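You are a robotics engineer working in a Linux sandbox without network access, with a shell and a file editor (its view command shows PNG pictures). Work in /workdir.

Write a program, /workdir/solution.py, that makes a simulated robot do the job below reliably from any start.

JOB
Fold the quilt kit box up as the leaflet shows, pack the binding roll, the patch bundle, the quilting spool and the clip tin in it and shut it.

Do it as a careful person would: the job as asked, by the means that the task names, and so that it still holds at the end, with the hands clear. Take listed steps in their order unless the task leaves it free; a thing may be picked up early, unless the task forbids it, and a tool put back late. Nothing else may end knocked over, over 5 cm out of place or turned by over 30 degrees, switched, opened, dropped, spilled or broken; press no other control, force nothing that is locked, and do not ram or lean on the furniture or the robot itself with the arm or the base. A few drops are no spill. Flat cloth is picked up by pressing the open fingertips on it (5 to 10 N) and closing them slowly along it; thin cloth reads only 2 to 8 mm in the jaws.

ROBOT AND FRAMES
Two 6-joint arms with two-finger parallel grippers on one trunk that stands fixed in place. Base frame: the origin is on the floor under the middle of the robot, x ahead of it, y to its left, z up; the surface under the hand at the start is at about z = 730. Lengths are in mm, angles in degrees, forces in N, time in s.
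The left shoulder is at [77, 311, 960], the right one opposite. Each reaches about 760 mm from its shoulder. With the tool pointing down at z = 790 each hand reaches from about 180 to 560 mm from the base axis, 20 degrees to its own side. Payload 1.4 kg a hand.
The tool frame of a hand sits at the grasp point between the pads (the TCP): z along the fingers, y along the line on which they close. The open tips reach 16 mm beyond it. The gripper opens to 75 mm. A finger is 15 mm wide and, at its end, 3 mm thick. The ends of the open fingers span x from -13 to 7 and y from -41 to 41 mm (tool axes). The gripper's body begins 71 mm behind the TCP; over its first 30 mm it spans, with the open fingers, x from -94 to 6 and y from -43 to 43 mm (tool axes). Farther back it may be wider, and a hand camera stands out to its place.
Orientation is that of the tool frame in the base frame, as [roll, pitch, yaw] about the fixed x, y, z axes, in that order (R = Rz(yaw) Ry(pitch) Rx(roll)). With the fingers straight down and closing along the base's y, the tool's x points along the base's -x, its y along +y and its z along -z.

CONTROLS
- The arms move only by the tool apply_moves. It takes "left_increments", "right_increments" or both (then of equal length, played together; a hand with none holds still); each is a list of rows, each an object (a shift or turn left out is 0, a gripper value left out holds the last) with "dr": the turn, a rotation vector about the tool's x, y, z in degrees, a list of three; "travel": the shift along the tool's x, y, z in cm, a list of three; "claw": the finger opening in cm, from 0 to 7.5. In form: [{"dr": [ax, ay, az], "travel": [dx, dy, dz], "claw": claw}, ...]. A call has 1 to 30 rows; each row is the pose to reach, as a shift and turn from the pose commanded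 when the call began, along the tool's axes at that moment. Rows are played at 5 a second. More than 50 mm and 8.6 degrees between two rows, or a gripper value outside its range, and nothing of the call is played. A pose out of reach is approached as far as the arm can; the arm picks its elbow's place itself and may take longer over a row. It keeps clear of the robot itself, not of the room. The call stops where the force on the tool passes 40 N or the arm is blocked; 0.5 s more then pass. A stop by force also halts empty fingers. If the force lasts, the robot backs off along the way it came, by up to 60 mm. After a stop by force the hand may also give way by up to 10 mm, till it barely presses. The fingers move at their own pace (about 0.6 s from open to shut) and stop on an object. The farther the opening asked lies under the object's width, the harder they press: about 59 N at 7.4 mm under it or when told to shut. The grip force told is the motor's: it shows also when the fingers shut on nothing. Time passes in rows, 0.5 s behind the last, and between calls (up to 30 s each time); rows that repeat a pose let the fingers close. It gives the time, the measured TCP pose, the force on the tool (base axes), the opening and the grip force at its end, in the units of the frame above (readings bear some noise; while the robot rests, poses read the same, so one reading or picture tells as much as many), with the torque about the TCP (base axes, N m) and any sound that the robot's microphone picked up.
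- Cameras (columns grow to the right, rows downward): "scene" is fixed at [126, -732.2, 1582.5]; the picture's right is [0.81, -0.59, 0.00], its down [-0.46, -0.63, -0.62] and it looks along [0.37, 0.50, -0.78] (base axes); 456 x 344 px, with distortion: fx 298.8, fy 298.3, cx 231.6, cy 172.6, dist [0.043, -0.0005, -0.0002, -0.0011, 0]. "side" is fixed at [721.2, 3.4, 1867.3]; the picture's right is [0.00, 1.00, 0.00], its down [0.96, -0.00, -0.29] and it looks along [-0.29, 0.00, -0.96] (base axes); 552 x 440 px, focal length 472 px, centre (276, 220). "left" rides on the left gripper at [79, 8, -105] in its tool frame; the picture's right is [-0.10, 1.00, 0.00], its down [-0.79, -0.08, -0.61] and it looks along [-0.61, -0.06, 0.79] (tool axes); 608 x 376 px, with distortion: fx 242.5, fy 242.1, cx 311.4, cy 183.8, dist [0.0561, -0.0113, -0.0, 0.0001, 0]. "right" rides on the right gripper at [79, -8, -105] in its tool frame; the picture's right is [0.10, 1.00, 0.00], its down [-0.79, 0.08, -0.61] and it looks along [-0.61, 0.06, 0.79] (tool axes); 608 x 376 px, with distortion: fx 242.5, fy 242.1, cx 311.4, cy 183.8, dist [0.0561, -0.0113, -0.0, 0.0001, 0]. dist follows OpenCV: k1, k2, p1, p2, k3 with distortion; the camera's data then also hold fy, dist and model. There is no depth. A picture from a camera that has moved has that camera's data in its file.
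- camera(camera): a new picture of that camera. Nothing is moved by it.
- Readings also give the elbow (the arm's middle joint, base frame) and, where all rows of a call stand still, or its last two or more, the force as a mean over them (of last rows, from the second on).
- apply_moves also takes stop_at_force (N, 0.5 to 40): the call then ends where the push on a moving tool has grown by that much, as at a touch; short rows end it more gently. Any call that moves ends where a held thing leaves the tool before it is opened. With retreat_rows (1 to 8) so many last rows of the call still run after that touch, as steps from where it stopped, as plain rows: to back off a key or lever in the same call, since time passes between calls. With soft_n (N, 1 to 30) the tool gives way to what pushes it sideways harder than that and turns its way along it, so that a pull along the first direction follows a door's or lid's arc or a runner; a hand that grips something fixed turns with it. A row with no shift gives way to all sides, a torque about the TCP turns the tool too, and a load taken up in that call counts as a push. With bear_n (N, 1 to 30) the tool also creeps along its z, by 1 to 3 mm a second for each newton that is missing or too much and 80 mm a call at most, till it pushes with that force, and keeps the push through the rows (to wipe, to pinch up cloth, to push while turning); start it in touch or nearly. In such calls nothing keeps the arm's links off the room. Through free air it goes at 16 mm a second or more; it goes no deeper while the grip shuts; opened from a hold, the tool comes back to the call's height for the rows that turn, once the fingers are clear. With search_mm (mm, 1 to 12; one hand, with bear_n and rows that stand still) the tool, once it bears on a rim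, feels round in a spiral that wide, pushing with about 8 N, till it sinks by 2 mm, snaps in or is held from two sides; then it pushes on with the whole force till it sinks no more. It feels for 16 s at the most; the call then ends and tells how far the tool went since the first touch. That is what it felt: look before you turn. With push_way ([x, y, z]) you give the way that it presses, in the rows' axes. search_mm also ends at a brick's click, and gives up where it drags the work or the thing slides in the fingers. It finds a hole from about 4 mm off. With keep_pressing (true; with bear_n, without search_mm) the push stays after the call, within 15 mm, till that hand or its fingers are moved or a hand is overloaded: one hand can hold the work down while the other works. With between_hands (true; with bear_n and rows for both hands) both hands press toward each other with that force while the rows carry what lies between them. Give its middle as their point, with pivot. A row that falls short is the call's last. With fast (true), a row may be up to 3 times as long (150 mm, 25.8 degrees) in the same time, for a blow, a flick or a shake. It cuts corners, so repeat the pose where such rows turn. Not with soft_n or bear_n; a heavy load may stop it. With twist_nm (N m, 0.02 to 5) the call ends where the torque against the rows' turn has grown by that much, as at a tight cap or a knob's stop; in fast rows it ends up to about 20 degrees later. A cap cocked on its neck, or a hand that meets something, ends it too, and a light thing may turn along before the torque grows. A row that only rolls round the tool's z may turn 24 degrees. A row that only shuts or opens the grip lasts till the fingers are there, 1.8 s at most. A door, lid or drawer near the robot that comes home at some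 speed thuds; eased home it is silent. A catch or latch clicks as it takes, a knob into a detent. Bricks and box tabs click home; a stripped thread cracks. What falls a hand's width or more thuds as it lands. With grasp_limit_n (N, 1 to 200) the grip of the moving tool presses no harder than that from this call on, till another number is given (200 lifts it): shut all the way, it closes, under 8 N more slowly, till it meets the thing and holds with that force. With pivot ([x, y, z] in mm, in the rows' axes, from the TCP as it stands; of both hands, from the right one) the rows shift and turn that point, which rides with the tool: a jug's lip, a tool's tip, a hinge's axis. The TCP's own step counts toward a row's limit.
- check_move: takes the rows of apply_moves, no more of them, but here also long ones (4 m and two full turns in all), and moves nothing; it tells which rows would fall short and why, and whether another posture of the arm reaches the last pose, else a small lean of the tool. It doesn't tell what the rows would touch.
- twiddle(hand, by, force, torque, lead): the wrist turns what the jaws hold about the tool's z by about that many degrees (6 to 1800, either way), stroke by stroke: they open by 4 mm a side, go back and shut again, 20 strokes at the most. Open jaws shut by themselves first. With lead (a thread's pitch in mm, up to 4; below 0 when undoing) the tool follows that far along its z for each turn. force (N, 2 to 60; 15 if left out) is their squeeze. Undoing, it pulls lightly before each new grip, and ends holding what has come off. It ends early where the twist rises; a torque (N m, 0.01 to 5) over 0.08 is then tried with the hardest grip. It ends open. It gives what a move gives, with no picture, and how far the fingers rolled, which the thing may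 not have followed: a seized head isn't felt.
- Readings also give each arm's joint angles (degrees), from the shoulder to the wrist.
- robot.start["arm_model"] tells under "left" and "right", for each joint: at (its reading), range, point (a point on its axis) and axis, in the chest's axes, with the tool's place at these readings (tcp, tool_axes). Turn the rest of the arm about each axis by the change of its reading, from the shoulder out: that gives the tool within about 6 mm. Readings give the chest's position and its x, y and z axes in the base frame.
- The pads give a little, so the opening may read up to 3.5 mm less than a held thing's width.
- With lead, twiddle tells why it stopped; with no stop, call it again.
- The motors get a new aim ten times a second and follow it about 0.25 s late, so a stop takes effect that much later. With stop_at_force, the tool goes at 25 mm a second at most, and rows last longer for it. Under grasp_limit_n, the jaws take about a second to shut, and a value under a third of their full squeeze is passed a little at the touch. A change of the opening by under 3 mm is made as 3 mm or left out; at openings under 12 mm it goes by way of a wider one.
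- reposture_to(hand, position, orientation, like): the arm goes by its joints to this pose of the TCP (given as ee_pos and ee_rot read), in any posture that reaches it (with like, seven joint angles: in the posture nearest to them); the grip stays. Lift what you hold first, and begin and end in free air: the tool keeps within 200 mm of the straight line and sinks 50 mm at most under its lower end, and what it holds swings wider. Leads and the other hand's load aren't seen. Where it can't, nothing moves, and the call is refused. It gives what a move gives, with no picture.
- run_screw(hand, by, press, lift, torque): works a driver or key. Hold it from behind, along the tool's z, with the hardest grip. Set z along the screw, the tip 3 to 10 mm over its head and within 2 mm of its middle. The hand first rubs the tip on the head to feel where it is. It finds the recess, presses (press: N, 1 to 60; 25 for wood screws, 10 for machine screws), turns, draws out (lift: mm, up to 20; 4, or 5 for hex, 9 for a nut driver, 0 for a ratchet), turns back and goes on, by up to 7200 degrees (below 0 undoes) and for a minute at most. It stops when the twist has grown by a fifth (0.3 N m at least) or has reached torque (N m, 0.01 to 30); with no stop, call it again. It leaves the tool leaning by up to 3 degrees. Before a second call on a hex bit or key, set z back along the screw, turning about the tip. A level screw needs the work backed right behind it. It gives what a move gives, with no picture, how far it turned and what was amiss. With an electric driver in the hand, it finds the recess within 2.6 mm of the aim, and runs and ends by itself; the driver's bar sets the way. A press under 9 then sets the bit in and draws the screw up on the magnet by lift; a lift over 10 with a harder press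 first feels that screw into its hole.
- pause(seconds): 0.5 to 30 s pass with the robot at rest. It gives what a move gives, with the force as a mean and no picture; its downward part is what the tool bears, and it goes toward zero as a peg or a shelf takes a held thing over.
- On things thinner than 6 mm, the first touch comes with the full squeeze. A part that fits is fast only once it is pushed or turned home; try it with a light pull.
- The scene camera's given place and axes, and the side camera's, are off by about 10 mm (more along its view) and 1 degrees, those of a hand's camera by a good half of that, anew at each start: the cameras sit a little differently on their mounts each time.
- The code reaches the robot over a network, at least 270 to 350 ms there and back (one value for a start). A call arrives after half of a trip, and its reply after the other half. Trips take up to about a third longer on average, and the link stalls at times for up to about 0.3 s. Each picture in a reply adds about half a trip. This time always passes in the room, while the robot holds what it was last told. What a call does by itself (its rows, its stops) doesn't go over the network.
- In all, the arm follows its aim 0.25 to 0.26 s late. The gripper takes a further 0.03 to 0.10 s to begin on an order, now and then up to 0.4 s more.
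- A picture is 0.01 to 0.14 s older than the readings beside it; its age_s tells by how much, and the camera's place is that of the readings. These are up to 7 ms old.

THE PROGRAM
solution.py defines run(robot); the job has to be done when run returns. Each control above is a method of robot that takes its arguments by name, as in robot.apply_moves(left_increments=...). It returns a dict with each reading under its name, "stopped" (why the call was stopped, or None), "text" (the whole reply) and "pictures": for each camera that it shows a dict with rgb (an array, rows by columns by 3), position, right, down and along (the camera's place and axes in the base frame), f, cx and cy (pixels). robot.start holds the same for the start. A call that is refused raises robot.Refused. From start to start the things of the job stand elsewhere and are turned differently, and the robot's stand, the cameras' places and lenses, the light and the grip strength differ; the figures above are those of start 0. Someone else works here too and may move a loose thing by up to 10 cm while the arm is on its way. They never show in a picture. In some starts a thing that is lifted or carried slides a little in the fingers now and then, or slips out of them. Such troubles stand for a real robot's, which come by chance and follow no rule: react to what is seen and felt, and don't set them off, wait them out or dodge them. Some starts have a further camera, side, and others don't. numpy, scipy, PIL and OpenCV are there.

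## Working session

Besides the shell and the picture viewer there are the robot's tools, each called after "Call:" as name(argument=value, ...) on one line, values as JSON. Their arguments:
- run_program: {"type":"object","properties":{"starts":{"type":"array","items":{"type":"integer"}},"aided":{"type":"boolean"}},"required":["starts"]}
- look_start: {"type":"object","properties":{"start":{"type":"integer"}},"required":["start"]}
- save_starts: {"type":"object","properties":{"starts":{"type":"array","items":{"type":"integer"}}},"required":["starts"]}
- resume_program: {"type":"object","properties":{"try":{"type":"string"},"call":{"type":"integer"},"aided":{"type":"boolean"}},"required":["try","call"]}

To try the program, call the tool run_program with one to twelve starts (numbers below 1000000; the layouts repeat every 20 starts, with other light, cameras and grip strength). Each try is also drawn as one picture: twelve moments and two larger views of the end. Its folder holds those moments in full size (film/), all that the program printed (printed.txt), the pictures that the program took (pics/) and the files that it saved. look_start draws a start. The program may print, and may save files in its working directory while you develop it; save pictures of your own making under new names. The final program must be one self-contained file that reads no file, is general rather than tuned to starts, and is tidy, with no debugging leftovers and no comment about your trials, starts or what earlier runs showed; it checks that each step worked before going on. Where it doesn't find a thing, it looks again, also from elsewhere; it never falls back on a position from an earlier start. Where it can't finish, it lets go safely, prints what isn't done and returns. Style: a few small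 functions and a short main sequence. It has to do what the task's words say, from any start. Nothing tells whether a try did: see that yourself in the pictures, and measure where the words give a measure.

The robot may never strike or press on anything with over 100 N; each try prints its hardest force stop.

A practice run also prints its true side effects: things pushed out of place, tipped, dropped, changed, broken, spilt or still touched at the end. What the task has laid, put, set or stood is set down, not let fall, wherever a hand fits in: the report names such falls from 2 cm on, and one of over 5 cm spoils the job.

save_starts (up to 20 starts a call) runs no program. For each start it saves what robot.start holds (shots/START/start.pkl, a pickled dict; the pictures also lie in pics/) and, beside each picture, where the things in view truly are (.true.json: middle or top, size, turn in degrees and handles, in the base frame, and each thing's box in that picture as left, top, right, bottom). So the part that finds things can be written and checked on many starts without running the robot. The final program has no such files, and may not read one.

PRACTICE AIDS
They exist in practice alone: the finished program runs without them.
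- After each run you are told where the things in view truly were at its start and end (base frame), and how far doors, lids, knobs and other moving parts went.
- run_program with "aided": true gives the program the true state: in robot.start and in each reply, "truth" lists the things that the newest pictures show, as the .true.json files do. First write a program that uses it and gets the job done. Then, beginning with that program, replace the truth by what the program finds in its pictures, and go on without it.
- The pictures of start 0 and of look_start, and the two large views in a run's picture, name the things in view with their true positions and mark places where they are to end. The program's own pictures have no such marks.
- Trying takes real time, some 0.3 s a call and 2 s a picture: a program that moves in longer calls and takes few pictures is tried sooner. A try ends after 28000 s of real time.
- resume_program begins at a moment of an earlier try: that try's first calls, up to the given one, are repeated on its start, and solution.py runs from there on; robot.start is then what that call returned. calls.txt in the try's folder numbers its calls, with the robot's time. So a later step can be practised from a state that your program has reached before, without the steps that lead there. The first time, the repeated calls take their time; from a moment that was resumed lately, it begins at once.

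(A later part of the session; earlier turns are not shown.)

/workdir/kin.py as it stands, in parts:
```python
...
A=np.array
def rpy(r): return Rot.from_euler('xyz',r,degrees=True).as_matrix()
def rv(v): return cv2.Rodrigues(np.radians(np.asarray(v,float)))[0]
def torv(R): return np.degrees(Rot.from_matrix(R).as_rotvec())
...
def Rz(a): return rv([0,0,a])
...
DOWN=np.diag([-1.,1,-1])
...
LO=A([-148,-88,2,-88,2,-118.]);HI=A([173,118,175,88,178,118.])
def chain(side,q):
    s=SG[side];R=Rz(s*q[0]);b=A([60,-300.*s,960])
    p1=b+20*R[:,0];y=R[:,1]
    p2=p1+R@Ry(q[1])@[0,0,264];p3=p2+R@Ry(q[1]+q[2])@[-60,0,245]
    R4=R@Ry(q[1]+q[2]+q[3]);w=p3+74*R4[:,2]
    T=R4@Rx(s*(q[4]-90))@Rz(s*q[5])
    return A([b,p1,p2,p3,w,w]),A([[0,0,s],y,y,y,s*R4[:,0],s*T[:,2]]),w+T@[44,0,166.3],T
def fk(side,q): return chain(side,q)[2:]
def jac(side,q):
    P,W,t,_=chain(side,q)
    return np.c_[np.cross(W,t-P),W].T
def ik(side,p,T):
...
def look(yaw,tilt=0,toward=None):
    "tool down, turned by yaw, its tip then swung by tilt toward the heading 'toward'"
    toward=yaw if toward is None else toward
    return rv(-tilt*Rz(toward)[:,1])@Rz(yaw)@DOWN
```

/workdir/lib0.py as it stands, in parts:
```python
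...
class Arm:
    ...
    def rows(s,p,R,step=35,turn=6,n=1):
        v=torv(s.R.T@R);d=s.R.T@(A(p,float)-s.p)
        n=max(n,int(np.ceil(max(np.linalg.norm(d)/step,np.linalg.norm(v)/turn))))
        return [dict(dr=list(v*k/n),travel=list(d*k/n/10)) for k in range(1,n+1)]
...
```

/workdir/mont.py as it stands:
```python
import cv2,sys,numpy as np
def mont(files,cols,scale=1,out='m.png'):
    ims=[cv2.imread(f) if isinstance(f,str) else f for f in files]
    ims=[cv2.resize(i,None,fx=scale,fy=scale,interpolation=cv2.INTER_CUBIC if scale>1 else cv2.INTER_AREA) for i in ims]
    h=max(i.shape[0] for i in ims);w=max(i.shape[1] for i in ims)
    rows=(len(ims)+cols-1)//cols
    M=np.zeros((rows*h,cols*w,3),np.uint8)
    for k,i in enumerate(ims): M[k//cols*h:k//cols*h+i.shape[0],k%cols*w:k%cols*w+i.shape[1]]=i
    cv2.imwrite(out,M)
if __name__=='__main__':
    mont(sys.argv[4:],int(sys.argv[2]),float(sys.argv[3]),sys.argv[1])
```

Call:
run_program(starts=[8,7,16], aided=true)

```text
start 8: the program ran to its end; ended at 143 s after 75 calls; force stops 0; side effects: none; picture: runs/004_start8/film.png
truly, at the start (base frame, mm): quilt kit box middle [470.0, -60.0, 731.0], turned 167.0 degrees; binding roll middle [412.0, 268.0, 753.0], turned -42.0 degrees; quilt kit box inside top [469.0, -61.0, 733.0], turned 167.0 degrees; patch bundle middle [543.0, 318.0, 749.0], turned -38.0 degrees; quilting spool middle [484.0, 240.0, 755.0], turned -42.0 degrees; clip tin middle [476.0, 348.0, 747.0], turned -45.0 degrees; quilt kit box right side middle [354.0, -33.0, 731.0], turned to 0.0 degrees (shut 90.0, open 0.0); quilt kit box right back ear middle [330.0, -139.0, 731.0], turned to 0.0 degrees (shut 90.0, open 0.0); quilt kit box right front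 ear middle [379.0, 74.0, 731.0], turned to -0.0 degrees (shut 90.0, open 0.0); quilt kit box right lid wing middle [315.0, -246.0, 731.0], turned to 0.0 degrees (shut 90.0, open 0.0); parts board middle [477.0, 293.0, 734.0], turned -42.0 degrees; quilt kit box back wall middle [445.0, -166.0, 731.0], turned to -0.0 degrees (shut 90.0, open 0.0); quilt kit box front wall middle [494.0, 47.0, 731.0], turned to -0.0 degrees (shut 90.0, open 0.0); quilt kit box lid middle [422.0, -267.0, 731.0], turned to 0.0 degrees (shut 90.0, open 0.0); quilt kit box wall top middle [501.0, 75.0, 731.0], turned to -0.0 degrees (shut 90.0, open 0.0); quilt kit box inner wall middle [507.0, 102.0, 731.0], turned to -0.0 degrees (shut 90.0, open 0.0)
truly, at the end (base frame, mm): quilt kit box middle [470.0, -60.0, 731.0], turned 167.0 degrees; binding roll middle [412.0, 268.0, 753.0], turned -42.0 degrees; quilt kit box inside top [469.0, -61.0, 733.0], turned 167.0 degrees; patch bundle middle [543.0, 318.0, 749.0], turned -38.0 degrees; quilting spool middle [484.0, 240.0, 755.0], turned -42.0 degrees; clip tin middle [476.0, 348.0, 747.0], turned -45.0 degrees; quilt kit box lid flap middle [399.0, -364.0, 731.0], turned to 0.0 degrees (shut 90.0, open 0.0); quilt kit box right lid wing middle [315.0, -246.0, 731.0], turned to 0.0 degrees (shut 90.0, open 0.0); quilt kit box lid middle [422.0, -267.0, 731.0], turned to 0.0 degrees (shut 90.0, open 0.0); parts board middle [477.0, 293.0, 734.0], turned -42.0 degrees; quilt kit box left lid wing middle [526.0, -295.0, 731.0], turned to 0.0 degrees (shut 90.0, open 0.0); quilt kit box right back ear middle [330.0, -139.0, 731.0], turned to 0.0 degrees (shut 90.0, open 0.0); quilt kit box back wall middle [445.0, -166.0, 731.0], turned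 to -0.0 degrees (shut 90.0, open 0.0)
truly, parts that move: quilt kit box right side turns from 90 (shut) to 0 (open) degrees: 0 at the start, 0 to 0 on the way, 0 at the end; quilt kit box right back ear turns from 90 (shut) to 0 (open) degrees: 0 at the start, 0 to 0 on the way, 0 at the end; quilt kit box right front ear turns from 90 (shut) to 0 (open) degrees: -0 at the start, -0 to -0 on the way, -0 at the end; quilt kit box right lid wing turns from 90 (shut) to 0 (open) degrees: 0 at the start, 0 to 0 on the way, 0 at the end; quilt kit box back wall turns from 90 (shut) to 0 (open) degrees: -0 at the start, -0 to -0 on the way, -0 at the end; quilt kit box front wall turns from 90 (shut) to 0 (open) degrees: -0 at the start, -0 to -0 on the way, -0 at the end; quilt kit box lid turns from 90 (shut) to 0 (open) degrees: 0 at the start, 0 to 0 on the way, 0 at the end; quilt kit box wall top turns from 90 (shut) to 0 (open) degrees: -0 at the start, -0 to -0 on the way, -0 at the end

start 7: the program ran to its end; ended at 141 s after 75 calls; force stops 0; side effects: none; picture: runs/004_start7/film.png
truly, at the start (base frame, mm): quilt kit box middle [414.0, -75.0, 731.0], turned -169.0 degrees; binding roll middle [575.0, 288.0, 753.0], turned 117.0 degrees; quilt kit box inside top [414.0, -77.0, 733.0], turned -169.0 degrees; patch bundle middle [435.0, 288.0, 749.0], turned 121.0 degrees; quilting spool middle [518.0, 339.0, 755.0], turned 117.0 degrees; clip tin middle [487.0, 236.0, 747.0], turned 114.0 degrees; quilt kit box right side middle [298.0, -98.0, 731.0], turned to 0.0 degrees (shut 90.0, open 0.0); quilt kit box right front ear middle [276.0, 10.0, 731.0], turned to -0.0 degrees (shut 90.0, open 0.0); quilt kit box front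 wall middle [393.0, 32.0, 731.0], turned to -0.0 degrees (shut 90.0, open 0.0); quilt kit box right back ear middle [319.0, -205.0, 731.0], turned to 0.0 degrees (shut 90.0, open 0.0); quilt kit box wall top middle [387.0, 60.0, 731.0], turned to -0.0 degrees (shut 90.0, open 0.0); quilt kit box back wall middle [435.0, -182.0, 731.0], turned to -0.0 degrees (shut 90.0, open 0.0); quilt kit box inner wall middle [382.0, 87.0, 731.0], turned to -0.0 degrees (shut 90.0, open 0.0); quilt kit box left side middle [530.0, -52.0, 731.0], turned to 0.0 degrees (shut 90.0, open 0.0); quilt kit box left front ear middle [509.0, 56.0, 731.0], turned to -0.0 degrees (shut 90.0, open 0.0); quilt kit box right lid wing middle [350.0, -309.0, 731.0], turned to 0.0 degrees (shut 90.0, open 0.0)
truly, at the end (base frame, mm): quilt kit box middle [414.0, -75.0, 731.0], turned -169.0 degrees; binding roll middle [575.0, 288.0, 753.0], turned 117.0 degrees; quilt kit box inside top [414.0, -77.0, 733.0], turned -169.0 degrees; patch bundle middle [435.0, 288.0, 749.0], turned 121.0 degrees; quilting spool middle [518.0, 339.0, 755.0], turned 117.0 degrees; clip tin middle [487.0, 236.0, 747.0], turned 114.0 degrees; quilt kit box right lid wing middle [350.0, -309.0, 731.0], turned to 0.0 degrees (shut 90.0, open 0.0); quilt kit box lid flap middle [475.0, -382.0, 731.0], turned to 0.0 degrees (shut 90.0, open 0.0); quilt kit box right back ear middle [319.0, -205.0, 731.0], turned to 0.0 degrees (shut 90.0, open 0.0); quilt kit box lid middle [456.0, -284.0, 731.0], turned to 0.0 degrees (shut 90.0, open 0.0); parts board middle [505.0, 288.0, 734.0], turned 117.0 degrees; quilt kit box back wall middle [435.0, -182.0, 731.0], turned to -0.0 degrees (shut 90.0, open 0.0); quilt kit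 box right side middle [298.0, -98.0, 731.0], turned to 0.0 degrees (shut 90.0, open 0.0); quilt kit box left lid wing middle [562.0, -266.0, 731.0], turned to 0.0 degrees (shut 90.0, open 0.0)
truly, parts that move: quilt kit box right side turns from 90 (shut) to 0 (open) degrees: 0 at the start, 0 to 0 on the way, 0 at the end; quilt kit box right front ear turns from 90 (shut) to 0 (open) degrees: -0 at the start, -0 to -0 on the way, -0 at the end; quilt kit box front wall turns from 90 (shut) to 0 (open) degrees: -0 at the start, -0 to -0 on the way, -0 at the end; quilt kit box right back ear turns from 90 (shut) to 0 (open) degrees: 0 at the start, 0 to 0 on the way, 0 at the end; quilt kit box wall top turns from 90 (shut) to 0 (open) degrees: -0 at the start, -0 to -0 on the way, -0 at the end; quilt kit box back wall turns from 90 (shut) to 0 (open) degrees: -0 at the start, -0 to -0 on the way, -0 at the end; quilt kit box inner wall turns from 90 (shut) to 0 (open) degrees: -0 at the start, -0 to -0 on the way, -0 at the end; quilt kit box left side turns from 90 (shut) to 0 (open) degrees: 0 at the start, 0 to 0 on the way, 0 at the end

start 16: the program ran to its end; ended at 136 s after 75 calls; force stops 0; side effects: none; picture: runs/004_start16/film.png
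truly, at the start (base frame, mm): quilt kit box middle [431.0, -170.0, 731.0], turned 176.0 degrees; binding roll middle [299.0, 189.0, 753.0], turned -90.0 degrees; quilt kit box inside top [431.0, -172.0, 733.0], turned 176.0 degrees; patch bundle middle [423.0, 125.0, 749.0], turned -86.0 degrees; quilting spool middle [326.0, 117.0, 755.0], turned -90.0 degrees; clip tin middle [401.0, 195.0, 747.0], turned -93.0 degrees; quilt kit box right front ear middle [321.0, -52.0, 731.0], turned to -0.0 degrees (shut 90.0, open 0.0); quilt kit box right side middle [313.0, -161.0, 731.0], turned to 0.0 degrees (shut 90.0, open 0.0); parts board middle [361.0, 157.0, 734.0], turned -90.0 degrees; quilt kit box front wall middle [439.0, -61.0, 731.0], turned to -0.0 degrees (shut 90.0, open 0.0); quilt kit box right back ear middle [305.0, -270.0, 731.0], turned to 0.0 degrees (shut 90.0, open 0.0); quilt kit box wall top middle [441.0, -33.0, 731.0], turned to -0.0 degrees (shut 90.0, open 0.0); quilt kit box inner wall middle [444.0, -5.0, 731.0], turned to -0.0 degrees (shut 90.0, open 0.0); quilt kit box back wall middle [423.0, -279.0, 731.0], turned to -0.0 degrees (shut 90.0, open 0.0); quilt kit box right lid wing middle [307.0, -378.0, 731.0], turned to 0.0 degrees (shut 90.0, open 0.0); quilt kit box left front ear middle [558.0, -69.0, 731.0], turned to -0.0 degrees (shut 90.0, open 0.0)
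truly, at the end (base frame, mm): quilt kit box middle [431.0, -170.0, 731.0], turned 176.0 degrees; binding roll middle [299.0, 189.0, 753.0], turned -90.0 degrees; quilt kit box inside top [431.0, -172.0, 733.0], turned 176.0 degrees; patch bundle middle [423.0, 125.0, 749.0], turned -86.0 degrees; quilting spool middle [326.0, 117.0, 755.0], turned -90.0 degrees; clip tin middle [401.0, 195.0, 747.0], turned -93.0 degrees; quilt kit box right lid wing middle [307.0, -378.0, 731.0], turned to 0.0 degrees (shut 90.0, open 0.0); quilt kit box lid flap middle [408.0, -482.0, 731.0], turned to 0.0 degrees (shut 90.0, open 0.0); quilt kit box lid middle [416.0, -383.0, 731.0], turned to 0.0 degrees (shut 90.0, open 0.0); quilt kit box right back ear middle [305.0, -270.0, 731.0], turned to 0.0 degrees (shut 90.0, open 0.0); quilt kit box back wall middle [423.0, -279.0, 731.0], turned to -0.0 degrees (shut 90.0, open 0.0); quilt kit box left lid wing middle [523.0, -394.0, 731.0], turned to 0.0 degrees (shut 90.0, open 0.0); quilt kit box right side middle [313.0, -161.0, 731.0], turned to 0.0 degrees (shut 90.0, open 0.0); parts board middle [361.0, 157.0, 734.0], turned -90.0 degrees; quilt kit box left back ear middle [542.0, -287.0, 731.0], turned to 0.0 degrees (shut 90.0, open 0.0)
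truly, parts that move: quilt kit box right front ear turns from 90 (shut) to 0 (open) degrees: -0 at the start, -0 to -0 on the way, -0 at the end; quilt kit box right side turns from 90 (shut) to 0 (open) degrees: 0 at the start, 0 to 0 on the way, 0 at the end; quilt kit box front wall turns from 90 (shut) to 0 (open) degrees: -0 at the start, -0 to -0 on the way, -0 at the end; quilt kit box right back ear turns from 90 (shut) to 0 (open) degrees: 0 at the start, 0 to 0 on the way, 0 at the end; quilt kit box wall top turns from 90 (shut) to 0 (open) degrees: -0 at the start, -0 to -0 on the way, -0 at the end; quilt kit box inner wall turns from 90 (shut) to 0 (open) degrees: -0 at the start, -0 to -0 on the way, -0 at the end; quilt kit box back wall turns from 90 (shut) to 0 (open) degrees: -0 at the start, -0 to -0 on the way, -0 at the end; quilt kit box right lid wing turns from 90 (shut) to 0 (open) degrees: 0 at the start, 0 to 0 on the way, 0 at the end
```

```bash
cd /workdir; ls runs/004_start8 | head; python3 - <<'E'
from kin import *
np.set_printoptions(precision=2,suppress=True,linewidth=170)
for side in ['right','left']:
    D=[];TQ=[];prev=None
    for s in [8,7,16]:
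        L=pickle.load(open(f'runs/004_start{s}/log.pkl','rb'))
        for e in L:
            if e['side']!=side: continue
            o=e['o'];qc=ik(side,e['p'],e['R'])[0];q=ik(side,A(o[side+'_ee_pos']),rpy(o[side+'_ee_rot']))[0]
            J=jac(side,q);tq=J.T@np.r_[A(o[side+'_force'])/1000,o[side+'_torque']]
            D.append(qc-q);TQ.append(tq)
            if s==8 and side=='right' and len(D)<12: print(qc-q,tq,e['p']-o[side+'_ee_pos'],np.sign(qc-prev) if prev is not None else '')
            prev=qc
    D=A(D);TQ=A(TQ)
    for j in range(6):
        k=np.polyfit(TQ[:,j],D[:,j],1);print(side,j,k,'res',np.std(D[:,j]-np.polyval(k,TQ[:,j])).round(2),'std',D[:,j].std().round(2),'mean',D[:,j].mean().round(2))
E
```

```text
calls.txt
film
film.png
log.pkl
pics
printed.txt
solution.py
[-0.13  0.8  -1.19 -0.51 -0.91 -0.84] [ 0.69  0.67  2.42  1.83 -0.01  0.01] [6.79 2.07 0.85] 
[ 0.24 -1.71  0.75 -0.62  0.72 -0.58] [-0.07 -0.14 -2.35 -1.83 -0.01  0.18] [ 1.34 -0.74  6.47] [ 1. -1.  1. -1.  1.  1.]
[ 0.34  1.22 -1.02  0.59 -0.6  -0.93] [-0.34  1.48  3.61  2.34  0.19  0.41] [-0.2   4.05 -3.82] [ 1.  1. -1.  1. -1. -1.]
[-0.29 -1.32 -1.3   0.63  0.57  1.08] [ 0.14  1.08  0.92 -0.01 -0.04 -0.1 ] [ 6.2  -0.85 12.3 ] [-1. -1. -1.  1.  1.  1.]
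[ 0.31  1.07 -0.87 -0.64  0.87 -0.77] [-0.32  0.96  2.3   1.61 -0.11  0.22] [ 4.8   3.13 -3.2 ] [ 1.  1. -1. -1.  1. -1.]
[-0.29 -1.77  0.99 -0.94 -0.65  1.02] [ 0.51 -0.35 -2.61 -2.   -0.14 -0.16] [1.26 1.61 6.84] [-1. -1.  1. -1. -1.  1.]
[ 0.44  0.19 -1.52  0.97  1.02 -0.89] [-0.7   1.33  2.13  1.12 -0.08  0.26] [3.98 3.05 6.39] [ 1.  1. -1.  1.  1. -1.]
[ 0.51 -1.57  0.45 -0.47  0.86  1.01] [ 0.55 -0.57 -2.66 -1.86 -0.19 -0.4 ] [0.7  2.63 8.98] [ 1. -1.  1. -1.  1.  1.]
[-0.43  0.76 -1.04 -0.18 -0.93  1.02] [ 0.34  0.96  1.98  1.64  0.11 -0.23] [ 4.51  2.37 -0.18] [-1.  1. -1.  1. -1.  1.]
[-0.42 -1.56  1.25 -1.15  0.53 -1.15] [ 0.18 -0.92 -2.7  -1.73 -0.14  0.08] [ 1.55 -4.93  4.5 ] [-1. -1.  1. -1.  1. -1.]
[-0.03  1.62 -1.84  1.16  0.88 -0.93] [-1.03  1.27  3.04  1.98  0.08  0.14] [ 4.01 -0.71 -2.16] [ 1.  1. -1.  1.  1. -1.]
right 0 [-0.47 -0.05] res 0.27 std 0.35 mean -0.04
right 1 [ 1.   -0.34] res 0.91 std 1.23 mean -0.13
right 2 [-0.44 -0.12] res 0.38 std 1.06 mean -0.16
right 3 [ 0.32 -0.16] res 0.63 std 0.82 mean -0.14
right 4 [-0.81  0.03] res 0.83 std 0.84 mean 0.05
right 5 [-2.36 -0.1 ] res 0.72 std 0.83 mean -0.17
left 0 [-0.14 -0.04] res 0.38 std 0.39 mean -0.02
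left 1 [ 0.7 -0.3] res 1.35 std 1.59 mean -0.18
left 2 [-0.35 -0.06] res 0.6 std 1.11 mean -0.07
left 3 [ 0.17 -0.  ] res 0.92 std 0.99 mean -0.0
left 4 [-0.47  0.24] res 0.91 std 0.92 mean 0.22
left 5 [-0.97 -0.25] res 0.93 std 0.97 mean -0.31
```

```bash
cd /workdir; cat > vis0.py <<'E'
from kin import *
from scipy.optimize import least_squares
from scipy.ndimage import map_coordinates
HALF=[(0,187.8),(33,187.8),(36,191.3),(67,191.3),(70,187.8),(87.7,187.8),(91.3,134.5),None,(96.7,139.5),(131.7,139.5),(142,120),(142.5,82),(144,80),(144,-81),(142.5,-83),(142,-120.8),(132.3,-140.3),(96.7,-140.3),None,(90,-142.5),(103,-148),(115,-159.7),(131.5,-187.7),(131.5,-272.5),(90,-288.3),None,(84.7,-296),(73.2,-337.7),(0,-337.7)]
def outline(half=HALF,gap=5):
    P=[];N=[];I=[]
    for k,(a,b) in enumerate(zip(half,half[1:])):
        if a is None or b is None: continue
        a=A(a);b=A(b);l=np.linalg.norm(b-a)
        if l<8: continue
        t=(b-a)/l
        for f in np.linspace(3,l-3,max(2,int(l/gap))):
            for s in (1,-1): P.append((a+t*f)*[s,1]);N.append(A([-t[1]*s,t[0]]));I.append((k,f/l))
    return np.c_[P,np.full(len(P),1.3)],np.c_[N,np.zeros(len(N))],A(I)
def campose(c): return A(c['position'],float),Rot.from_matrix(np.c_[c['right'],c['down'],c['along']]).as_matrix()
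def pix(c,X):
    x=X[...,:2]/np.maximum(X[...,2:],1);k=c.get('dist',[0]*5);r=(x*x).sum(-1,keepdims=True);r=np.minimum(r,4)
    x=x*(1+k[0]*r+k[1]*r*r)+np.concatenate([2*k[2]*x[...,:1]*x[...,1:]+k[3]*(r+2*x[...,:1]**2),2*k[3]*x[...,:1]*x[...,1:]+k[2]*(r+2*x[...,1:]**2)],-1)
    return x*[c['f'],c.get('fy',c['f'])]+[c['cx'],c['cy']]-PIX0
PIX0=0.5
def edges(c,uv,n,reach):
    im=c['rgb'].astype('f4');s=np.arange(-reach-4,reach+4.1,.5)
    G=uv[:,None]+n[:,None]*s[None,:,None]
    V=cv2.remap(im,G[...,0].astype('f4'),G[...,1].astype('f4'),cv2.INTER_LINEAR,borderValue=0)
    r=V[...,0];g=(r[:,6:-10]-r[:,10:-6]);inn=V[:,:-16];out=V[:,16:]
    ok=(out[...,1]>1.15*out[...,0])&(inn[...,0]>1.7*out[...,0])&(inn[...,1]<1.12*inn[...,0])
    sc=g*ok*(1-.4*np.abs(s[8:-8])/reach);k=sc.argmax(1);i=np.arange(len(k))
    good=(sc[i,k]>8)&(k>0)&(k<g.shape[1]-1)
    W=np.stack([g[i,np.clip(k+j,0,g.shape[1]-1)] for j in range(-3,4)],1).clip(0)**2
    d=s[8:-8][k]+(W@np.arange(-3,4)*.5)/(W.sum(1)+1e-6)
    return d,good
def fitcam(c,p,R,P,N):
    for reach in (40,25,12,6,3,3):
        uv=pix(c,(P-p)@R);T=np.cross(N,[0,0,1.]);t=pix(c,(P+T-p)@R)-uv;n=np.c_[t[:,1],-t[:,0]];n/=np.linalg.norm(n,axis=1)[:,None]+1e-9
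        n*=np.sign(((pix(c,(P+N-p)@R)-uv)*n).sum(1))[:,None]
        d,g=edges(c,uv,n,reach);g&=((P-p)@R)[:,2]>40
        if g.sum()<20: return None
        tg=(uv+n*d[:,None])[g]
        f=lambda x:((pix(c,(P[g]-p-x[:3])@(rv(x[3:])@R))-tg)*n[g]).sum(1)
        r=least_squares(lambda x:np.r_[f(x),x*[.05,.05,.05,.2,.2,.2]],np.zeros(6),loss='soft_l1',f_scale=reach/8)
        res=f(r.x);p=p+r.x[:3];R=rv(r.x[3:])@R
    return p,R,res,g,tg,n[g]
def boxpose(truth):
    T={t['name']:t for t in truth};b=T['quilt kit box'];c=A(b['centre']);c[2]=730
    M=[];Q=[]
    for k,v in {'right front ear':(-118.6,110),'left front ear':(118.6,110),'right back ear':(-118.4,-108.8),'left back ear':(118.4,-108.8),'inner wall':(0,165.6),'front wall':(0,109.3),'back wall':(0,-109.3),'right side':(-118.7,0),'left side':(118.7,0),'lid':(0,-213.3),'right lid wing':(-108.3,-216.8)}.items():
        t=T.get('quilt kit box '+k)
        if t and abs(t['now'])<2 and t['centre'][2]<733: M.append(complex(*v));Q.append(complex(*t['centre'][:2]))
    if len(M)<4: return c,b['yaw']%360-180
    M=A(M+[0]);Q=A(Q+[complex(*c[:2])]);a=np.angle(((Q-Q.mean())*np.conj(M-M.mean())).sum());z=Q.mean()-M.mean()*np.exp(1j*a)
    return A([z.real,z.imag,730]),np.degrees(a)
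E
cat > an1.py <<'E'
from vis0 import *
from mont import mont
np.set_printoptions(precision=1,suppress=True,linewidth=170)
P0,N0,I=outline();ALL=[];ims=[]
for s in [8,7,16]:
    L=pickle.load(open(f'runs/004_start{s}/log.pkl','rb'))
    c0,yaw=boxpose(sum([e['o']['truth'] for e in L],[]));P=P0@Rz(yaw).T+c0;N=N0@Rz(yaw).T
    for e in L:
        if 'pic' not in e: continue
        c=e['pic'];side=e['side'];p,R=campose(c);f=fitcam(c,p,R,P,N)
        if f is None: continue
        tp=A(e['o'][side+'_ee_pos']);tR=rpy(e['o'][side+'_ee_rot']);D=f[1]@R.T
        e.update(s=s,fit=f,P=P,c0=c0,yaw=yaw);ALL.append(e)
        if s==8: print(side,len(f[2]),np.std(f[2]).round(2),'tcp err tool axes',tR.T@(f[0]+D@(tp-p)-tp),'rot',tR.T@torv(D), 'rot base',torv(D))
        im=c['rgb'][...,::-1].copy()
        for u in pix(c,(P-f[0])@f[1]): cv2.circle(im,tuple(np.round(u).astype(int)),1,(0,0,255),-1)
        ims.append(im)
pickle.dump(ALL,open('cal.pkl','wb'));mont(ims[:3]+ims[22:25],3)
E
python3 an1.py
```

```text
right 155 0.21 tcp err tool axes [ 4.3 -8.5 -1.7] rot [ 0.8 -0.7  2.1] rot base [-0.8  0.3 -2.2]
right 151 0.16 tcp err tool axes [  4.7 -10.5  -1.1] rot [ 0.5 -0.6  2.1] rot base [-0.2 -0.2 -2.2]
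right 129 0.15 tcp err tool axes [11.  -6.1 -1.8] rot [0.5 0.3 2.2] rot base [-0.3  0.2 -2.2]
right 196 0.21 tcp err tool axes [ 6.4 -7.7 -0.9] rot [ 0.4 -0.3  1.7] rot base [-0.2 -0.2 -1.8]
right 120 0.14 tcp err tool axes [10.1 -6.6  1. ] rot [0.6 0.1 2. ] rot base [ 0.1 -0.6 -2.1]
right 135 0.23 tcp err tool axes [ 8.7 -6.8  0.7] rot [ 0.7 -0.2  1.6] rot base [-0.1 -0.7 -1.6]
right 136 0.2 tcp err tool axes [10.  -5.5  1. ] rot [0.1 0.2 2.1] rot base [ 0.2 -0.3 -2. ]
right 137 0.2 tcp err tool axes [10.2 -5.3  1.1] rot [0.  0.2 1.8] rot base [ 0.3 -0.3 -1.8]
right 136 0.15 tcp err tool axes [ 6.3 -7.6  1.5] rot [ 1.2 -1.   1.8] rot base [-1.  -0.6 -2. ]
right 167 0.19 tcp err tool axes [ 7.3 -7.2 -1.1] rot [ 0.4 -0.3  1.8] rot base [ 0.3 -0.1 -1.8]
right 134 0.17 tcp err tool axes [ 8.9 -7.1  1. ] rot [ 0.7 -0.2  2. ] rot base [ 0.4 -0.9 -1.8]
right 139 0.16 tcp err tool axes [ 8.9 -6.3  0.5] rot [0.8 0.  1.8] rot base [-0.2 -0.2 -1.9]
right 162 0.16 tcp err tool axes [ 6.2 -7.3 -0.2] rot [ 0.7 -0.6  1.7] rot base [-0.4 -0.6 -1.8]
right 138 0.17 tcp err tool axes [ 8.5 -7.7  0.6] rot [ 0.7 -0.2  2.1] rot base [ 0.1 -0.7 -2.1]
right 147 0.12 tcp err tool axes [ 5.1 -9.7  0.4] rot [ 0.6 -1.1  1.5] rot base [-0.7 -0.6 -1.7]
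right 153 0.16 tcp err tool axes [ 9.3 -8.5  1.1] rot [ 0.7 -0.2  1.9] rot base [ 0.3 -0.8 -1.8]
right 190 0.24 tcp err tool axes [ 7.  -8.7 -1.4] rot [ 0.5 -0.2  1.9] rot base [-0.1  0.1 -2. ]
right 130 0.27 tcp err tool axes [ 9.5 -7.8 -0.3] rot [ 0.2 -0.1  2. ] rot base [ 0.5 -0.5 -1.9]
right 156 0.17 tcp err tool axes [ 8.1 -7.3 -0.6] rot [ 0.9 -0.4  1.5] rot base [-0.1 -0.3 -1.8]
right 141 0.17 tcp err tool axes [ 5.5 -7.4 -0.7] rot [ 0.7 -0.7  1.7] rot base [-0.5 -0.6 -1.8]
right 162 0.16 tcp err tool axes [ 5.8 -6.9 -0.7] rot [ 0.9 -0.6  1.8] rot base [-0.7 -0.3 -2. ]
right 144 0.2 tcp err tool axes [ 9.5 -9.6 -0.7] rot [ 1.  -0.1  2.1] rot base [-0.1  0.  -2.3]
left 42 0.22 tcp err tool axes [ 4.  -7.4  8.5] rot [ 0.2 -0.8 -2.6] rot base [-0.1  0.   2.7]
left 46 0.21 tcp err tool axes [  4.8 -10.    9.8] rot [-0.1  0.  -3.5] rot base [-0.1  0.5  3.5]
left 30 0.21 tcp err tool axes [ 6.5 -5.9  9.6] rot [-0.5 -0.4 -2.5] rot base [-0.1  0.7  2.4]
left 49 0.18 tcp err tool axes [ 2.8 -6.9 10.2] rot [ 0.1 -0.7 -2.7] rot base [-0.  -0.4  2.8]
left 38 0.2 tcp err tool axes [ 4.3 -4.8  9.9] rot [ 0.2 -1.  -2.2] rot base [-0.3 -0.6  2.3]
```

View /workdir/m.png

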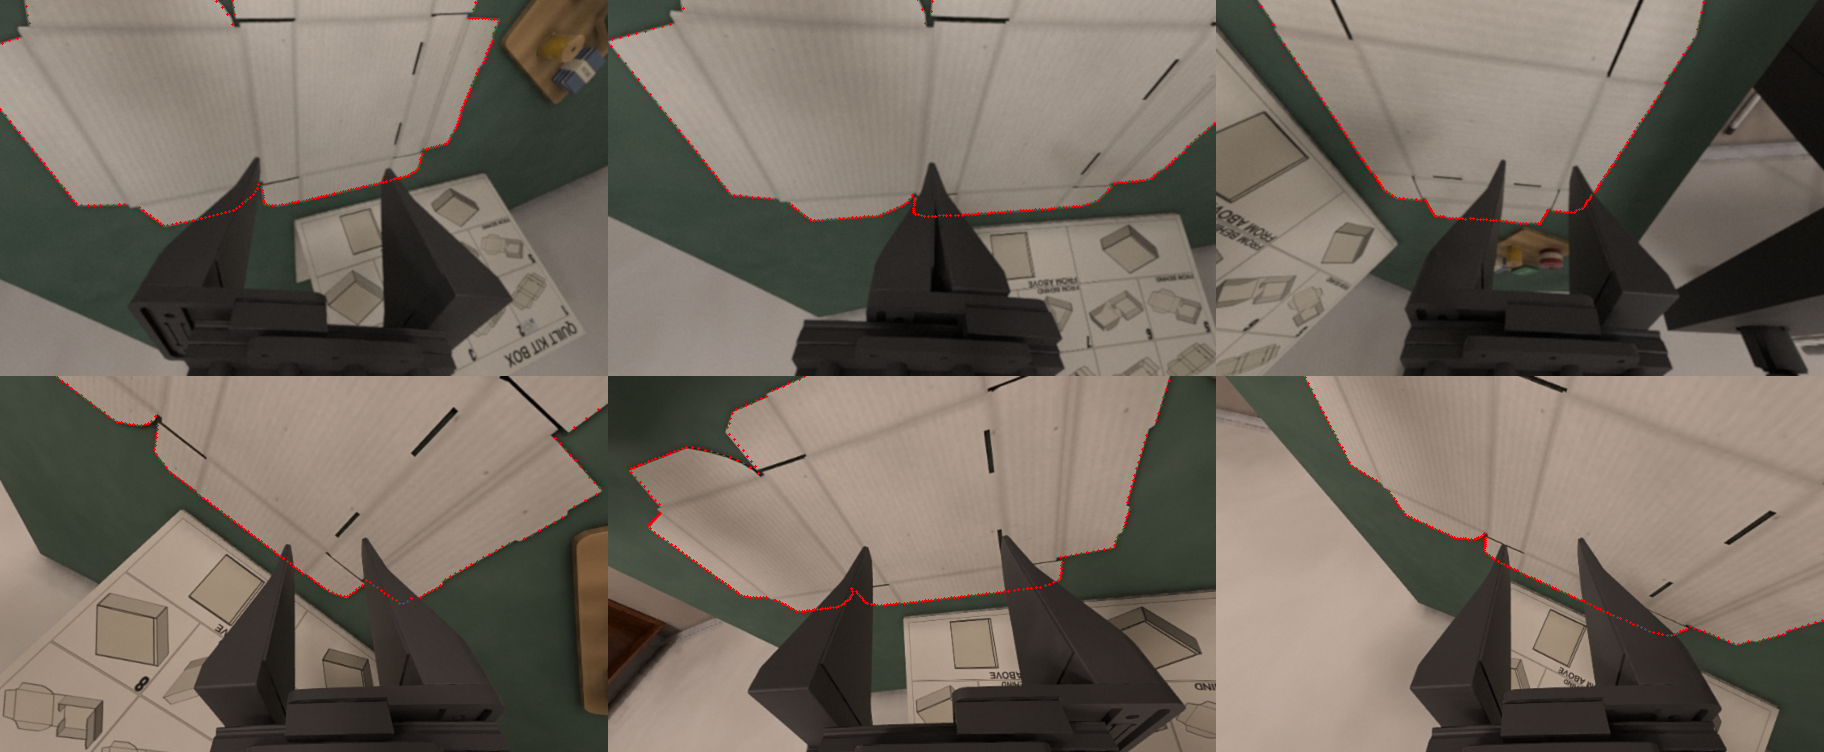

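```bash
cd /workdir; sed -i 's/ok=(out\[...,1\]>1.15\*out\[...,0\])/ok=(out[...,1]*inn[...,0]>1.2*out[...,0]*inn[...,1])/; s/if s==8: print/if 0: print/' vis0.py an1.py; python3 an1.py; cat > an2.py <<'E'
from vis0 import *
np.set_printoptions(precision=2,suppress=True,linewidth=170)
ALL=[e for e in pickle.load(open('cal.pkl','rb')) if len(e['fit'][2])>70 and np.std(e['fit'][2])<.4]
def grav(side,q):
    P,W,t,T=chain(side,q)
    ms=[((P[1]+P[2])/2,1.5,1),((P[2]+P[3])/2,1.,2),(P[4],.9,3),(P[4]+T@[10,0,70],.7,5)]
    return A([sum(m*W[j]@np.cross(c-P[j],[0,0,-9.8e-3]) for c,m,k in ms if k>=j) for j in range(6)])
for e in ALL:
    side=e['side'];o=e['o'];e['tp']=A(o[side+'_ee_pos']);e['tR']=rpy(o[side+'_ee_rot']);e['q']=ik(side,e['tp'],e['tR'])[0]
    e['dq']=ik(side,e['p'],e['R'])[0]-e['q'];e['g']=grav(side,e['q'])
    p,R=campose(e['pic']);e['m']=(e['tR'].T@(p-e['tp']),e['tR'].T@R)
for s in (8,7,16):
  for side in ('right','left'):
    E=[e for e in ALL if e['s']==s and e['side']==side]
    for mode in (0,1,2):
        def res(x):
            out=[]
            for e in E:
                q=e['q']+x[:6]+(mode>0)*x[12:18]*e['g']+(mode>1)*x[18:24]*np.sign(e['dq'])
                t,T=fk(side,q);cp=t+T@(e['m'][0]+x[6:9]);cR=T@rv(x[9:12])@e['m'][1]
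                D=e['fit'][1]@cR.T
                out.append(np.r_[e['fit'][0]+D@(t-cp)-t,torv(D)*5])
            return A(out)
        r=least_squares(lambda x:np.r_[res(x).ravel(),x*([.3]*6+[.2]*3+[2]*3+[2]*6+[2]*6)],np.zeros(24))
        print(s,side,len(E),mode,res(r.x).std(0),'|',r.x[:12] if mode!=1 else '', r.x[12:18] if mode else '',r.x[18:] if mode>1 else '')
E
python3 an2.py
```

```text
8 right 22 0 [0.76 1.04 0.79 0.99 0.52 0.99] | [-0.29  0.29  0.1  -0.11  0.68  1.46  7.56 -5.45 -1.23 -0.02 -0.59  0.14]  
8 right 22 1 [0.72 1.02 0.75 0.92 0.61 0.99] |  [ 0.    0.03 -0.06  0.42  0.23  0.13] 
8 right 22 2 [0.62 0.73 0.76 0.69 0.57 0.43] | [-0.27 -0.34  0.55 -0.18  0.72  1.47  6.72 -5.73 -0.79 -0.06 -0.61  0.15] [-0.    0.05 -0.05  0.26 -0.11 -0.02] [-0.14 -0.04 -0.01 -0.04 -0.1  -0.09]
8 left 13 0 [0.64 0.52 1.44 0.81 1.03 1.1 ] | [-0.11 -0.14  0.96 -0.32  0.17  2.79  5.1  -8.34  8.41  0.35 -0.66  0.12]  
8 left 13 1 [0.6  0.37 1.2  0.78 0.86 1.1 ] |  [-0.    0.1   0.12  0.51  0.31  0.15] 
8 left 13 2 [0.62 0.53 0.86 0.5  0.54 0.71] | [-0.11 -2.02 -0.93 -0.37  0.26  2.81  4.84 -8.38  9.21  0.45 -0.69  0.12] [0.   0.15 0.36 0.29 0.18 0.06] [-0.08 -0.08  0.04 -0.04 -0.08 -0.12]
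7 right 22 0 [0.98 0.8  0.79 0.97 0.47 0.99] | [-1.18 -0.38  1.51 -1.29 -1.88  0.75 -4.66 -0.32  3.74  0.45  0.36  0.02]  
7 right 22 1 [0.88 0.79 0.68 0.79 0.63 0.96] |  [0.   0.04 0.02 0.16 0.73 0.2 ] 
7 right 22 2 [0.98 0.66 0.71 0.48 0.62 0.39] | [-1.16 -0.9   1.35 -1.37 -1.87  0.75 -5.01 -0.45  3.84  0.46  0.43  0.02] [-0.    0.05  0.06  0.03  0.47  0.05] [-0.12 -0.05 -0.05 -0.06 -0.1  -0.09]
7 left 14 0 [1.06 1.27 1.66 0.72 0.64 1.05] | [-0.54  0.83 -0.52  1.28 -0.23  1.86  3.96  1.71 -6.64 -0.61 -0.19 -0.09]  
7 left 14 1 [0.83 1.17 1.58 0.71 0.63 1.08] |  [ 0.    0.04 -0.02  0.69  0.02  0.21] 
7 left 14 2 [0.65 0.86 1.28 0.54 0.52 0.72] | [-0.53  0.85 -2.    0.95 -0.15  1.84  3.17  1.38 -7.79 -0.55 -0.26 -0.07] [ 0.    0.01  0.28  0.37  0.08 -0.06] [-0.2  -0.04  0.07  0.01 -0.08 -0.08]
16 right 22 0 [0.92 1.14 0.54 1.   1.   0.74] | [-0.77  0.78 -1.24  1.93 -0.53  0.25  1.7  -3.45  0.92  0.29  0.17  0.07]  
16 right 22 1 [0.75 1.13 0.45 1.01 0.86 0.75] |  [-0.   -0.04 -0.02  0.44  0.22  0.16] 
16 right 22 2 [0.72 1.02 0.33 0.73 0.82 0.41] | [-0.75  1.18 -1.18  1.85 -0.52  0.25  2.19 -3.42  0.43  0.3   0.15  0.07] [-0.   -0.03 -0.04  0.32 -0.3   0.05] [-0.12 -0.05 -0.   -0.01 -0.15 -0.06]
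16 left 14 0 [0.99 1.12 1.17 0.7  0.79 0.76] | [ 0.65 -0.3   1.62 -2.01  1.51  0.9   0.05 -7.38  4.06 -0.58 -0.41  0.13]  
16 left 14 1 [1.09 1.   1.04 0.55 0.78 0.75] |  [ 0.   -0.02  0.39  0.15  0.08  0.16] 
16 left 14 2 [0.52 0.67 0.82 0.59 0.6  0.42] | [ 0.75 -0.66 -1.9  -2.18  1.6   0.97 -0.18 -7.22  2.14 -0.54 -0.41  0.13] [ 0.    0.05  0.62 -0.11  0.09  0.01] [-0.14 -0.14 -0.03 -0.05 -0.05 -0.07]
```

```bash
cd /workdir
cat > an3.py <<'E'
from vis0 import *
np.set_printoptions(precision=2,suppress=True,linewidth=170)
def grav(side,q):
    P,W,t,T=chain(side,q)
    ms=[((P[1]+P[2])/2,1.5,1),((P[2]+P[3])/2,1.,2),(P[4],.9,3),(P[4]+T@[10,0,70],.7,5)]
    return A([sum(m*W[j]@np.cross(c-P[j],[0,0,-9.8e-3]) for c,m,k in ms if k>=j) for j in range(6)])
for side in ['right','left']:
  for s in [8,7,16]:
    D=[];S=[];G=[];prev=None
    for e in pickle.load(open(f'runs/004_start{s}/log.pkl','rb')):
        if e['side']!=side: continue
        o=e['o'];qc=ik(side,e['p'],e['R'])[0];q=ik(side,A(o[side+'_ee_pos']),rpy(o[side+'_ee_rot']))[0]
        if prev is not None:
            qb=ik(side,e['p']+.15*(prev[0]-e['p']),e['R']@rv(.15*torv(e['R'].T@prev[1])))[0]
            D.append(qc-q);S.append(qc-qb);G.append(grav(side,q))
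        prev=(e['p'],e['R'])
    D=A(D);S=A(S);G=A(G);line=''
    for j in range(6):
        m=abs(S[:,j])>1.;sg=np.sign(S[m,j]);X=np.c_[sg,np.ones(m.sum())]
        if j in(1,2,3): X=np.c_[sg,sg*abs(G[m,j]),G[m,j]]
        k=np.linalg.lstsq(X,D[m,j],rcond=None)[0];line+=f' {k} {np.std(D[m,j]-X@k):.2f}|'
    print(side,s,line)
print(G.mean(0),G.std(0))
E
python3 an3.py
```

```text
right 8  [ 0.29 -0.04] 0.12| [ 0.53  0.1  -0.01] 0.29| [-1.53  0.53 -0.03] 0.29| [ 0.79  0.22 -0.06] 0.31| [0.77 0.04] 0.12| [1.   0.03] 0.15|
right 7  [ 0.34 -0.02] 0.25| [-0.59  0.23 -0.04] 0.21| [-3.69  0.97 -0.04] 0.34| [ 0.81 -0.29 -0.63] 0.28| [ 1.01 -0.09] 0.14| [ 0.77 -0.08] 0.37|
right 16  [ 0.24 -0.01] 0.13| [0.16 0.12 0.  ] 0.36| [ 0.1   0.2  -0.05] 0.19| [ 0.97 -0.68 -0.01] 0.34| [0.84 0.  ] 0.13| [ 0.74 -0.01] 0.19|
left 8  [0.21 0.08] 0.20| [ 0.51  0.08 -0.01] 0.70| [ 7.38 -1.18 -0.01] 0.56| [ 1.24 -0.83 -0.46] 0.43| [0.93 0.05] 0.19| [ 0.84 -0.14] 0.38|
left 7  [ 0.41 -0.11] 0.28| [ 1.22  0.03 -0.04] 0.14| [ 4.88 -0.73  0.02] 0.49| [ 1.07 -0.41 -0.39] 0.37| [0.97 0.03] 0.23| [ 0.73 -0.04] 0.20|
left 16  [0.26 0.03] 0.10| [ 0.11  0.16 -0.01] 0.31| [-1.03  0.4  -0.09] 0.52| [ 1.46 -0.6   0.41] 0.34| [ 1.04 -0.11] 0.12| [ 0.94 -0.15] 0.26|
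[ 0.   11.37  5.62  0.6   0.1  -0.01] [0.   1.93 0.24 0.2  0.11 0.02]
```

```bash
cd /workdir; cat > lib1.py <<'E'
LOG=[]
def drag(side,q):
    P,W,t,T=chain(side,q);r=np.hypot(*(P[4]-P[0])[:2])
    return A([.3,.55+r*.0022,1.25,.8,.9,.85])
class Arm:
    def __init__(s,robot,side):
        s.r=robot;s.side=side;s.off=np.zeros(6);s.mount=np.zeros(6);s.read(robot.start);s.sync()
    def read(s,o):
        s.last=o;s.q=ik(s.side,A(o[s.side+'_ee_pos']),rpy(o[s.side+'_ee_rot']))[0];s.opening=o[s.side+'_opening']
    def sync(s):
        s.cmd=s.q.copy();s.goal=s.q.copy();s.lead=np.zeros(6)
    def pose(s): return fk(s.side,s.q+s.off)
    @property
    def p(s): return fk(s.side,s.goal+s.off)[0]
    @property
    def R(s): return fk(s.side,s.goal+s.off)[1]
    def play(s,cmds,claws=None,**k):
        claws=claws or [None]*len(cmds);rows=[];a=s.cmd
        for c,w in zip(cmds,claws):
            (p0,R0),(p1,R1)=fk(s.side,a),fk(s.side,c)
            n=int(np.ceil(max(np.linalg.norm(p1-p0)/46,np.linalg.norm(torv(R0.T@R1))/7.8,.1)))
            rows+=[(a+(c-a)*(i+1)/n,w) for i in range(n)];a=c
        for i in range(0,len(rows),30):
            p0,R0=fk(s.side,s.cmd);inc=[]
            for c,w in rows[i:i+30]:
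                p,R=fk(s.side,c);inc.append(dict(dr=torv(R0.T@R).tolist(),travel=(R0.T@(p-p0)/10).tolist()))
                if w is not None: inc[-1]['claw']=float(w)/10
            o=s.r.apply_moves(**{s.side+'_increments':inc},**k);s.cmd=c;s.read(o)
            LOG.append(dict(side=s.side,cmd=s.cmd,goal=s.goal,o={k:v for k,v in o.items() if k!='pictures'}))
            if o['stopped']:
                print('STOP',o['stopped']);s.sync();break
        return o
    def path(s,poses,claw=None,step=30,turn=6,hold=1,**k):
        cmds=[];p0,R0=s.p,s.R;claws=[];w0=s.opening
        for e in poses:
            p,R=A(e[0],float),e[1];w=e[2] if len(e)>2 else None
            v=torv(R0.T@R);n=int(np.ceil(max(np.linalg.norm(p-p0)/step,np.linalg.norm(v)/turn,.1)))
            for f in np.arange(1,n+1)/n:
                q,m=ik(s.side,p0+(p-p0)*f,R0@rv(v*f));q-=s.off
                if min(m,(q-LO).min()-1,(HI-q).min()-1)<1: print('REACH',s.side,p,q.round(),m)
                s.lead=np.clip(s.lead+(q-s.goal)/.15,-1,1);s.goal=q
                cmds.append(q+.85*s.lead*drag(s.side,q));claws.append(claw if w is None else w0+(w-w0)*f)
            p0,R0=p,R;w0=w0 if w is None else w
        return s.play(cmds+cmds[-1:]*hold,claws+claws[-1:]*hold,**k)
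    def go(s,p,R=None,fine=0,**k):
        o=s.path([(p,s.R if R is None else R)],**k)
        if fine: s.settle(fine)
        return o
    def settle(s,tol=1.,tries=3):
        for i in range(tries):
            p,R=s.pose()
            if np.linalg.norm(p-s.p)<tol and np.linalg.norm(torv(R.T@s.R))<tol: break
            e=s.goal-s.q;g=np.sign(e);m=abs(e)>A([.04,.05,.05,.1,.12,.3])
            c=np.where(m,s.goal+g*np.maximum(.85*drag(s.side,s.q),(s.cmd-s.q)*g),s.cmd);s.lead=np.where(m,g,s.lead)
            s.play([c,c])
    def grip(s,w,n=3,**k): return s.play([s.cmd]*n,[w]*n,**k)
    def pic(s):
        c=s.r.camera(camera=s.side)['pictures'][s.side]
        tp,tR=fk(s.side,s.q);p,R=campose(c);t,T=s.pose()
        c['p']=t+T@(tR.T@(p-tp)+s.mount[:3]);c['R']=T@rv(s.mount[3:])@tR.T@R
        LOG.append(dict(side=s.side,pic=c,pose=(t,T),opening=s.opening))
        return c
def save(): pickle.dump(LOG,open('log.pkl','wb'))
CAL={8:dict(right=[-0.29,0.29,0.1,-0.11,0.68,1.46,7.56,-5.45,-1.23,-0.02,-0.59,0.14],left=[-0.11,-0.14,0.96,-0.32,0.17,2.79,5.1,-8.34,8.41,0.35,-0.66,0.12]),
7:dict(right=[-1.18,-0.38,1.51,-1.29,-1.88,0.75,-4.66,-0.32,3.74,0.45,0.36,0.02],left=[-0.54,0.83,-0.52,1.28,-0.23,1.86,3.96,1.71,-6.64,-0.61,-0.19,-0.09]),
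16:dict(right=[-0.77,0.78,-1.24,1.93,-0.53,0.25,1.7,-3.45,0.92,0.29,0.17,0.07],left=[0.65,-0.3,1.62,-2.01,1.51,0.9,0.05,-7.38,4.06,-0.58,-0.41,0.13])}
def arms(robot,s):
    out=[]
    for side in ('right','left'):
        a=Arm(robot,side);a.off=A(CAL[s][side][:6]);a.mount=A(CAL[s][side][6:]);out.append(a)
    return out
def angles(o): return ' '.join(f"{''.join(w[0] for w in t['name'].split()[3:]) }={t['now']:.0f}" for t in o['truth'] if 'now' in t and abs(t['now'])>.5)
np.set_printoptions(precision=1,suppress=True,linewidth=170)
E
cat > mk.sh <<'E'
#!/bin/bash
(cat kin.py; grep -v '^from kin' vis0.py; cat lib1.py; cat) > solution.py
E
chmod +x mk.sh; ./mk.sh <<'E'
def run(robot):
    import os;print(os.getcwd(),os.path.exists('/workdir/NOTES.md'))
    R,L=arms(robot,7)
    rng=np.random.default_rng(0)
    for k in range(6):
        R.go(A([380,-150,850])+rng.uniform(-1,1,3)*[40,40,40]*(1 if k<3 else .3),look(10),step=20)
        s=str(R.pose()[0]-R.p)
        for i in range(3): R.settle(.3,1);s+=str(R.pose()[0]-R.p)
        print(s)
    # left camera looks at the right fingers
    L.go([330,300,1000],look(-60,0))
    Rc=Rz(-90)@DOWN
    for yaw,claw in [(0,0),(90,0),(90,75),(45,75)]:
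        R.go([330,-60,880],look(yaw),claw=claw,fine=1)
        LOG.append(dict(other=R.pose(),claw=claw))
        L.go([330,90,960],look(-90,50),claw=75,fine=1)
        L.pic()
    R.go([330,-250,900],look(0));L.go([330,300,1000],look(-60,0))
    save()
E
```

```text
(no output)
```

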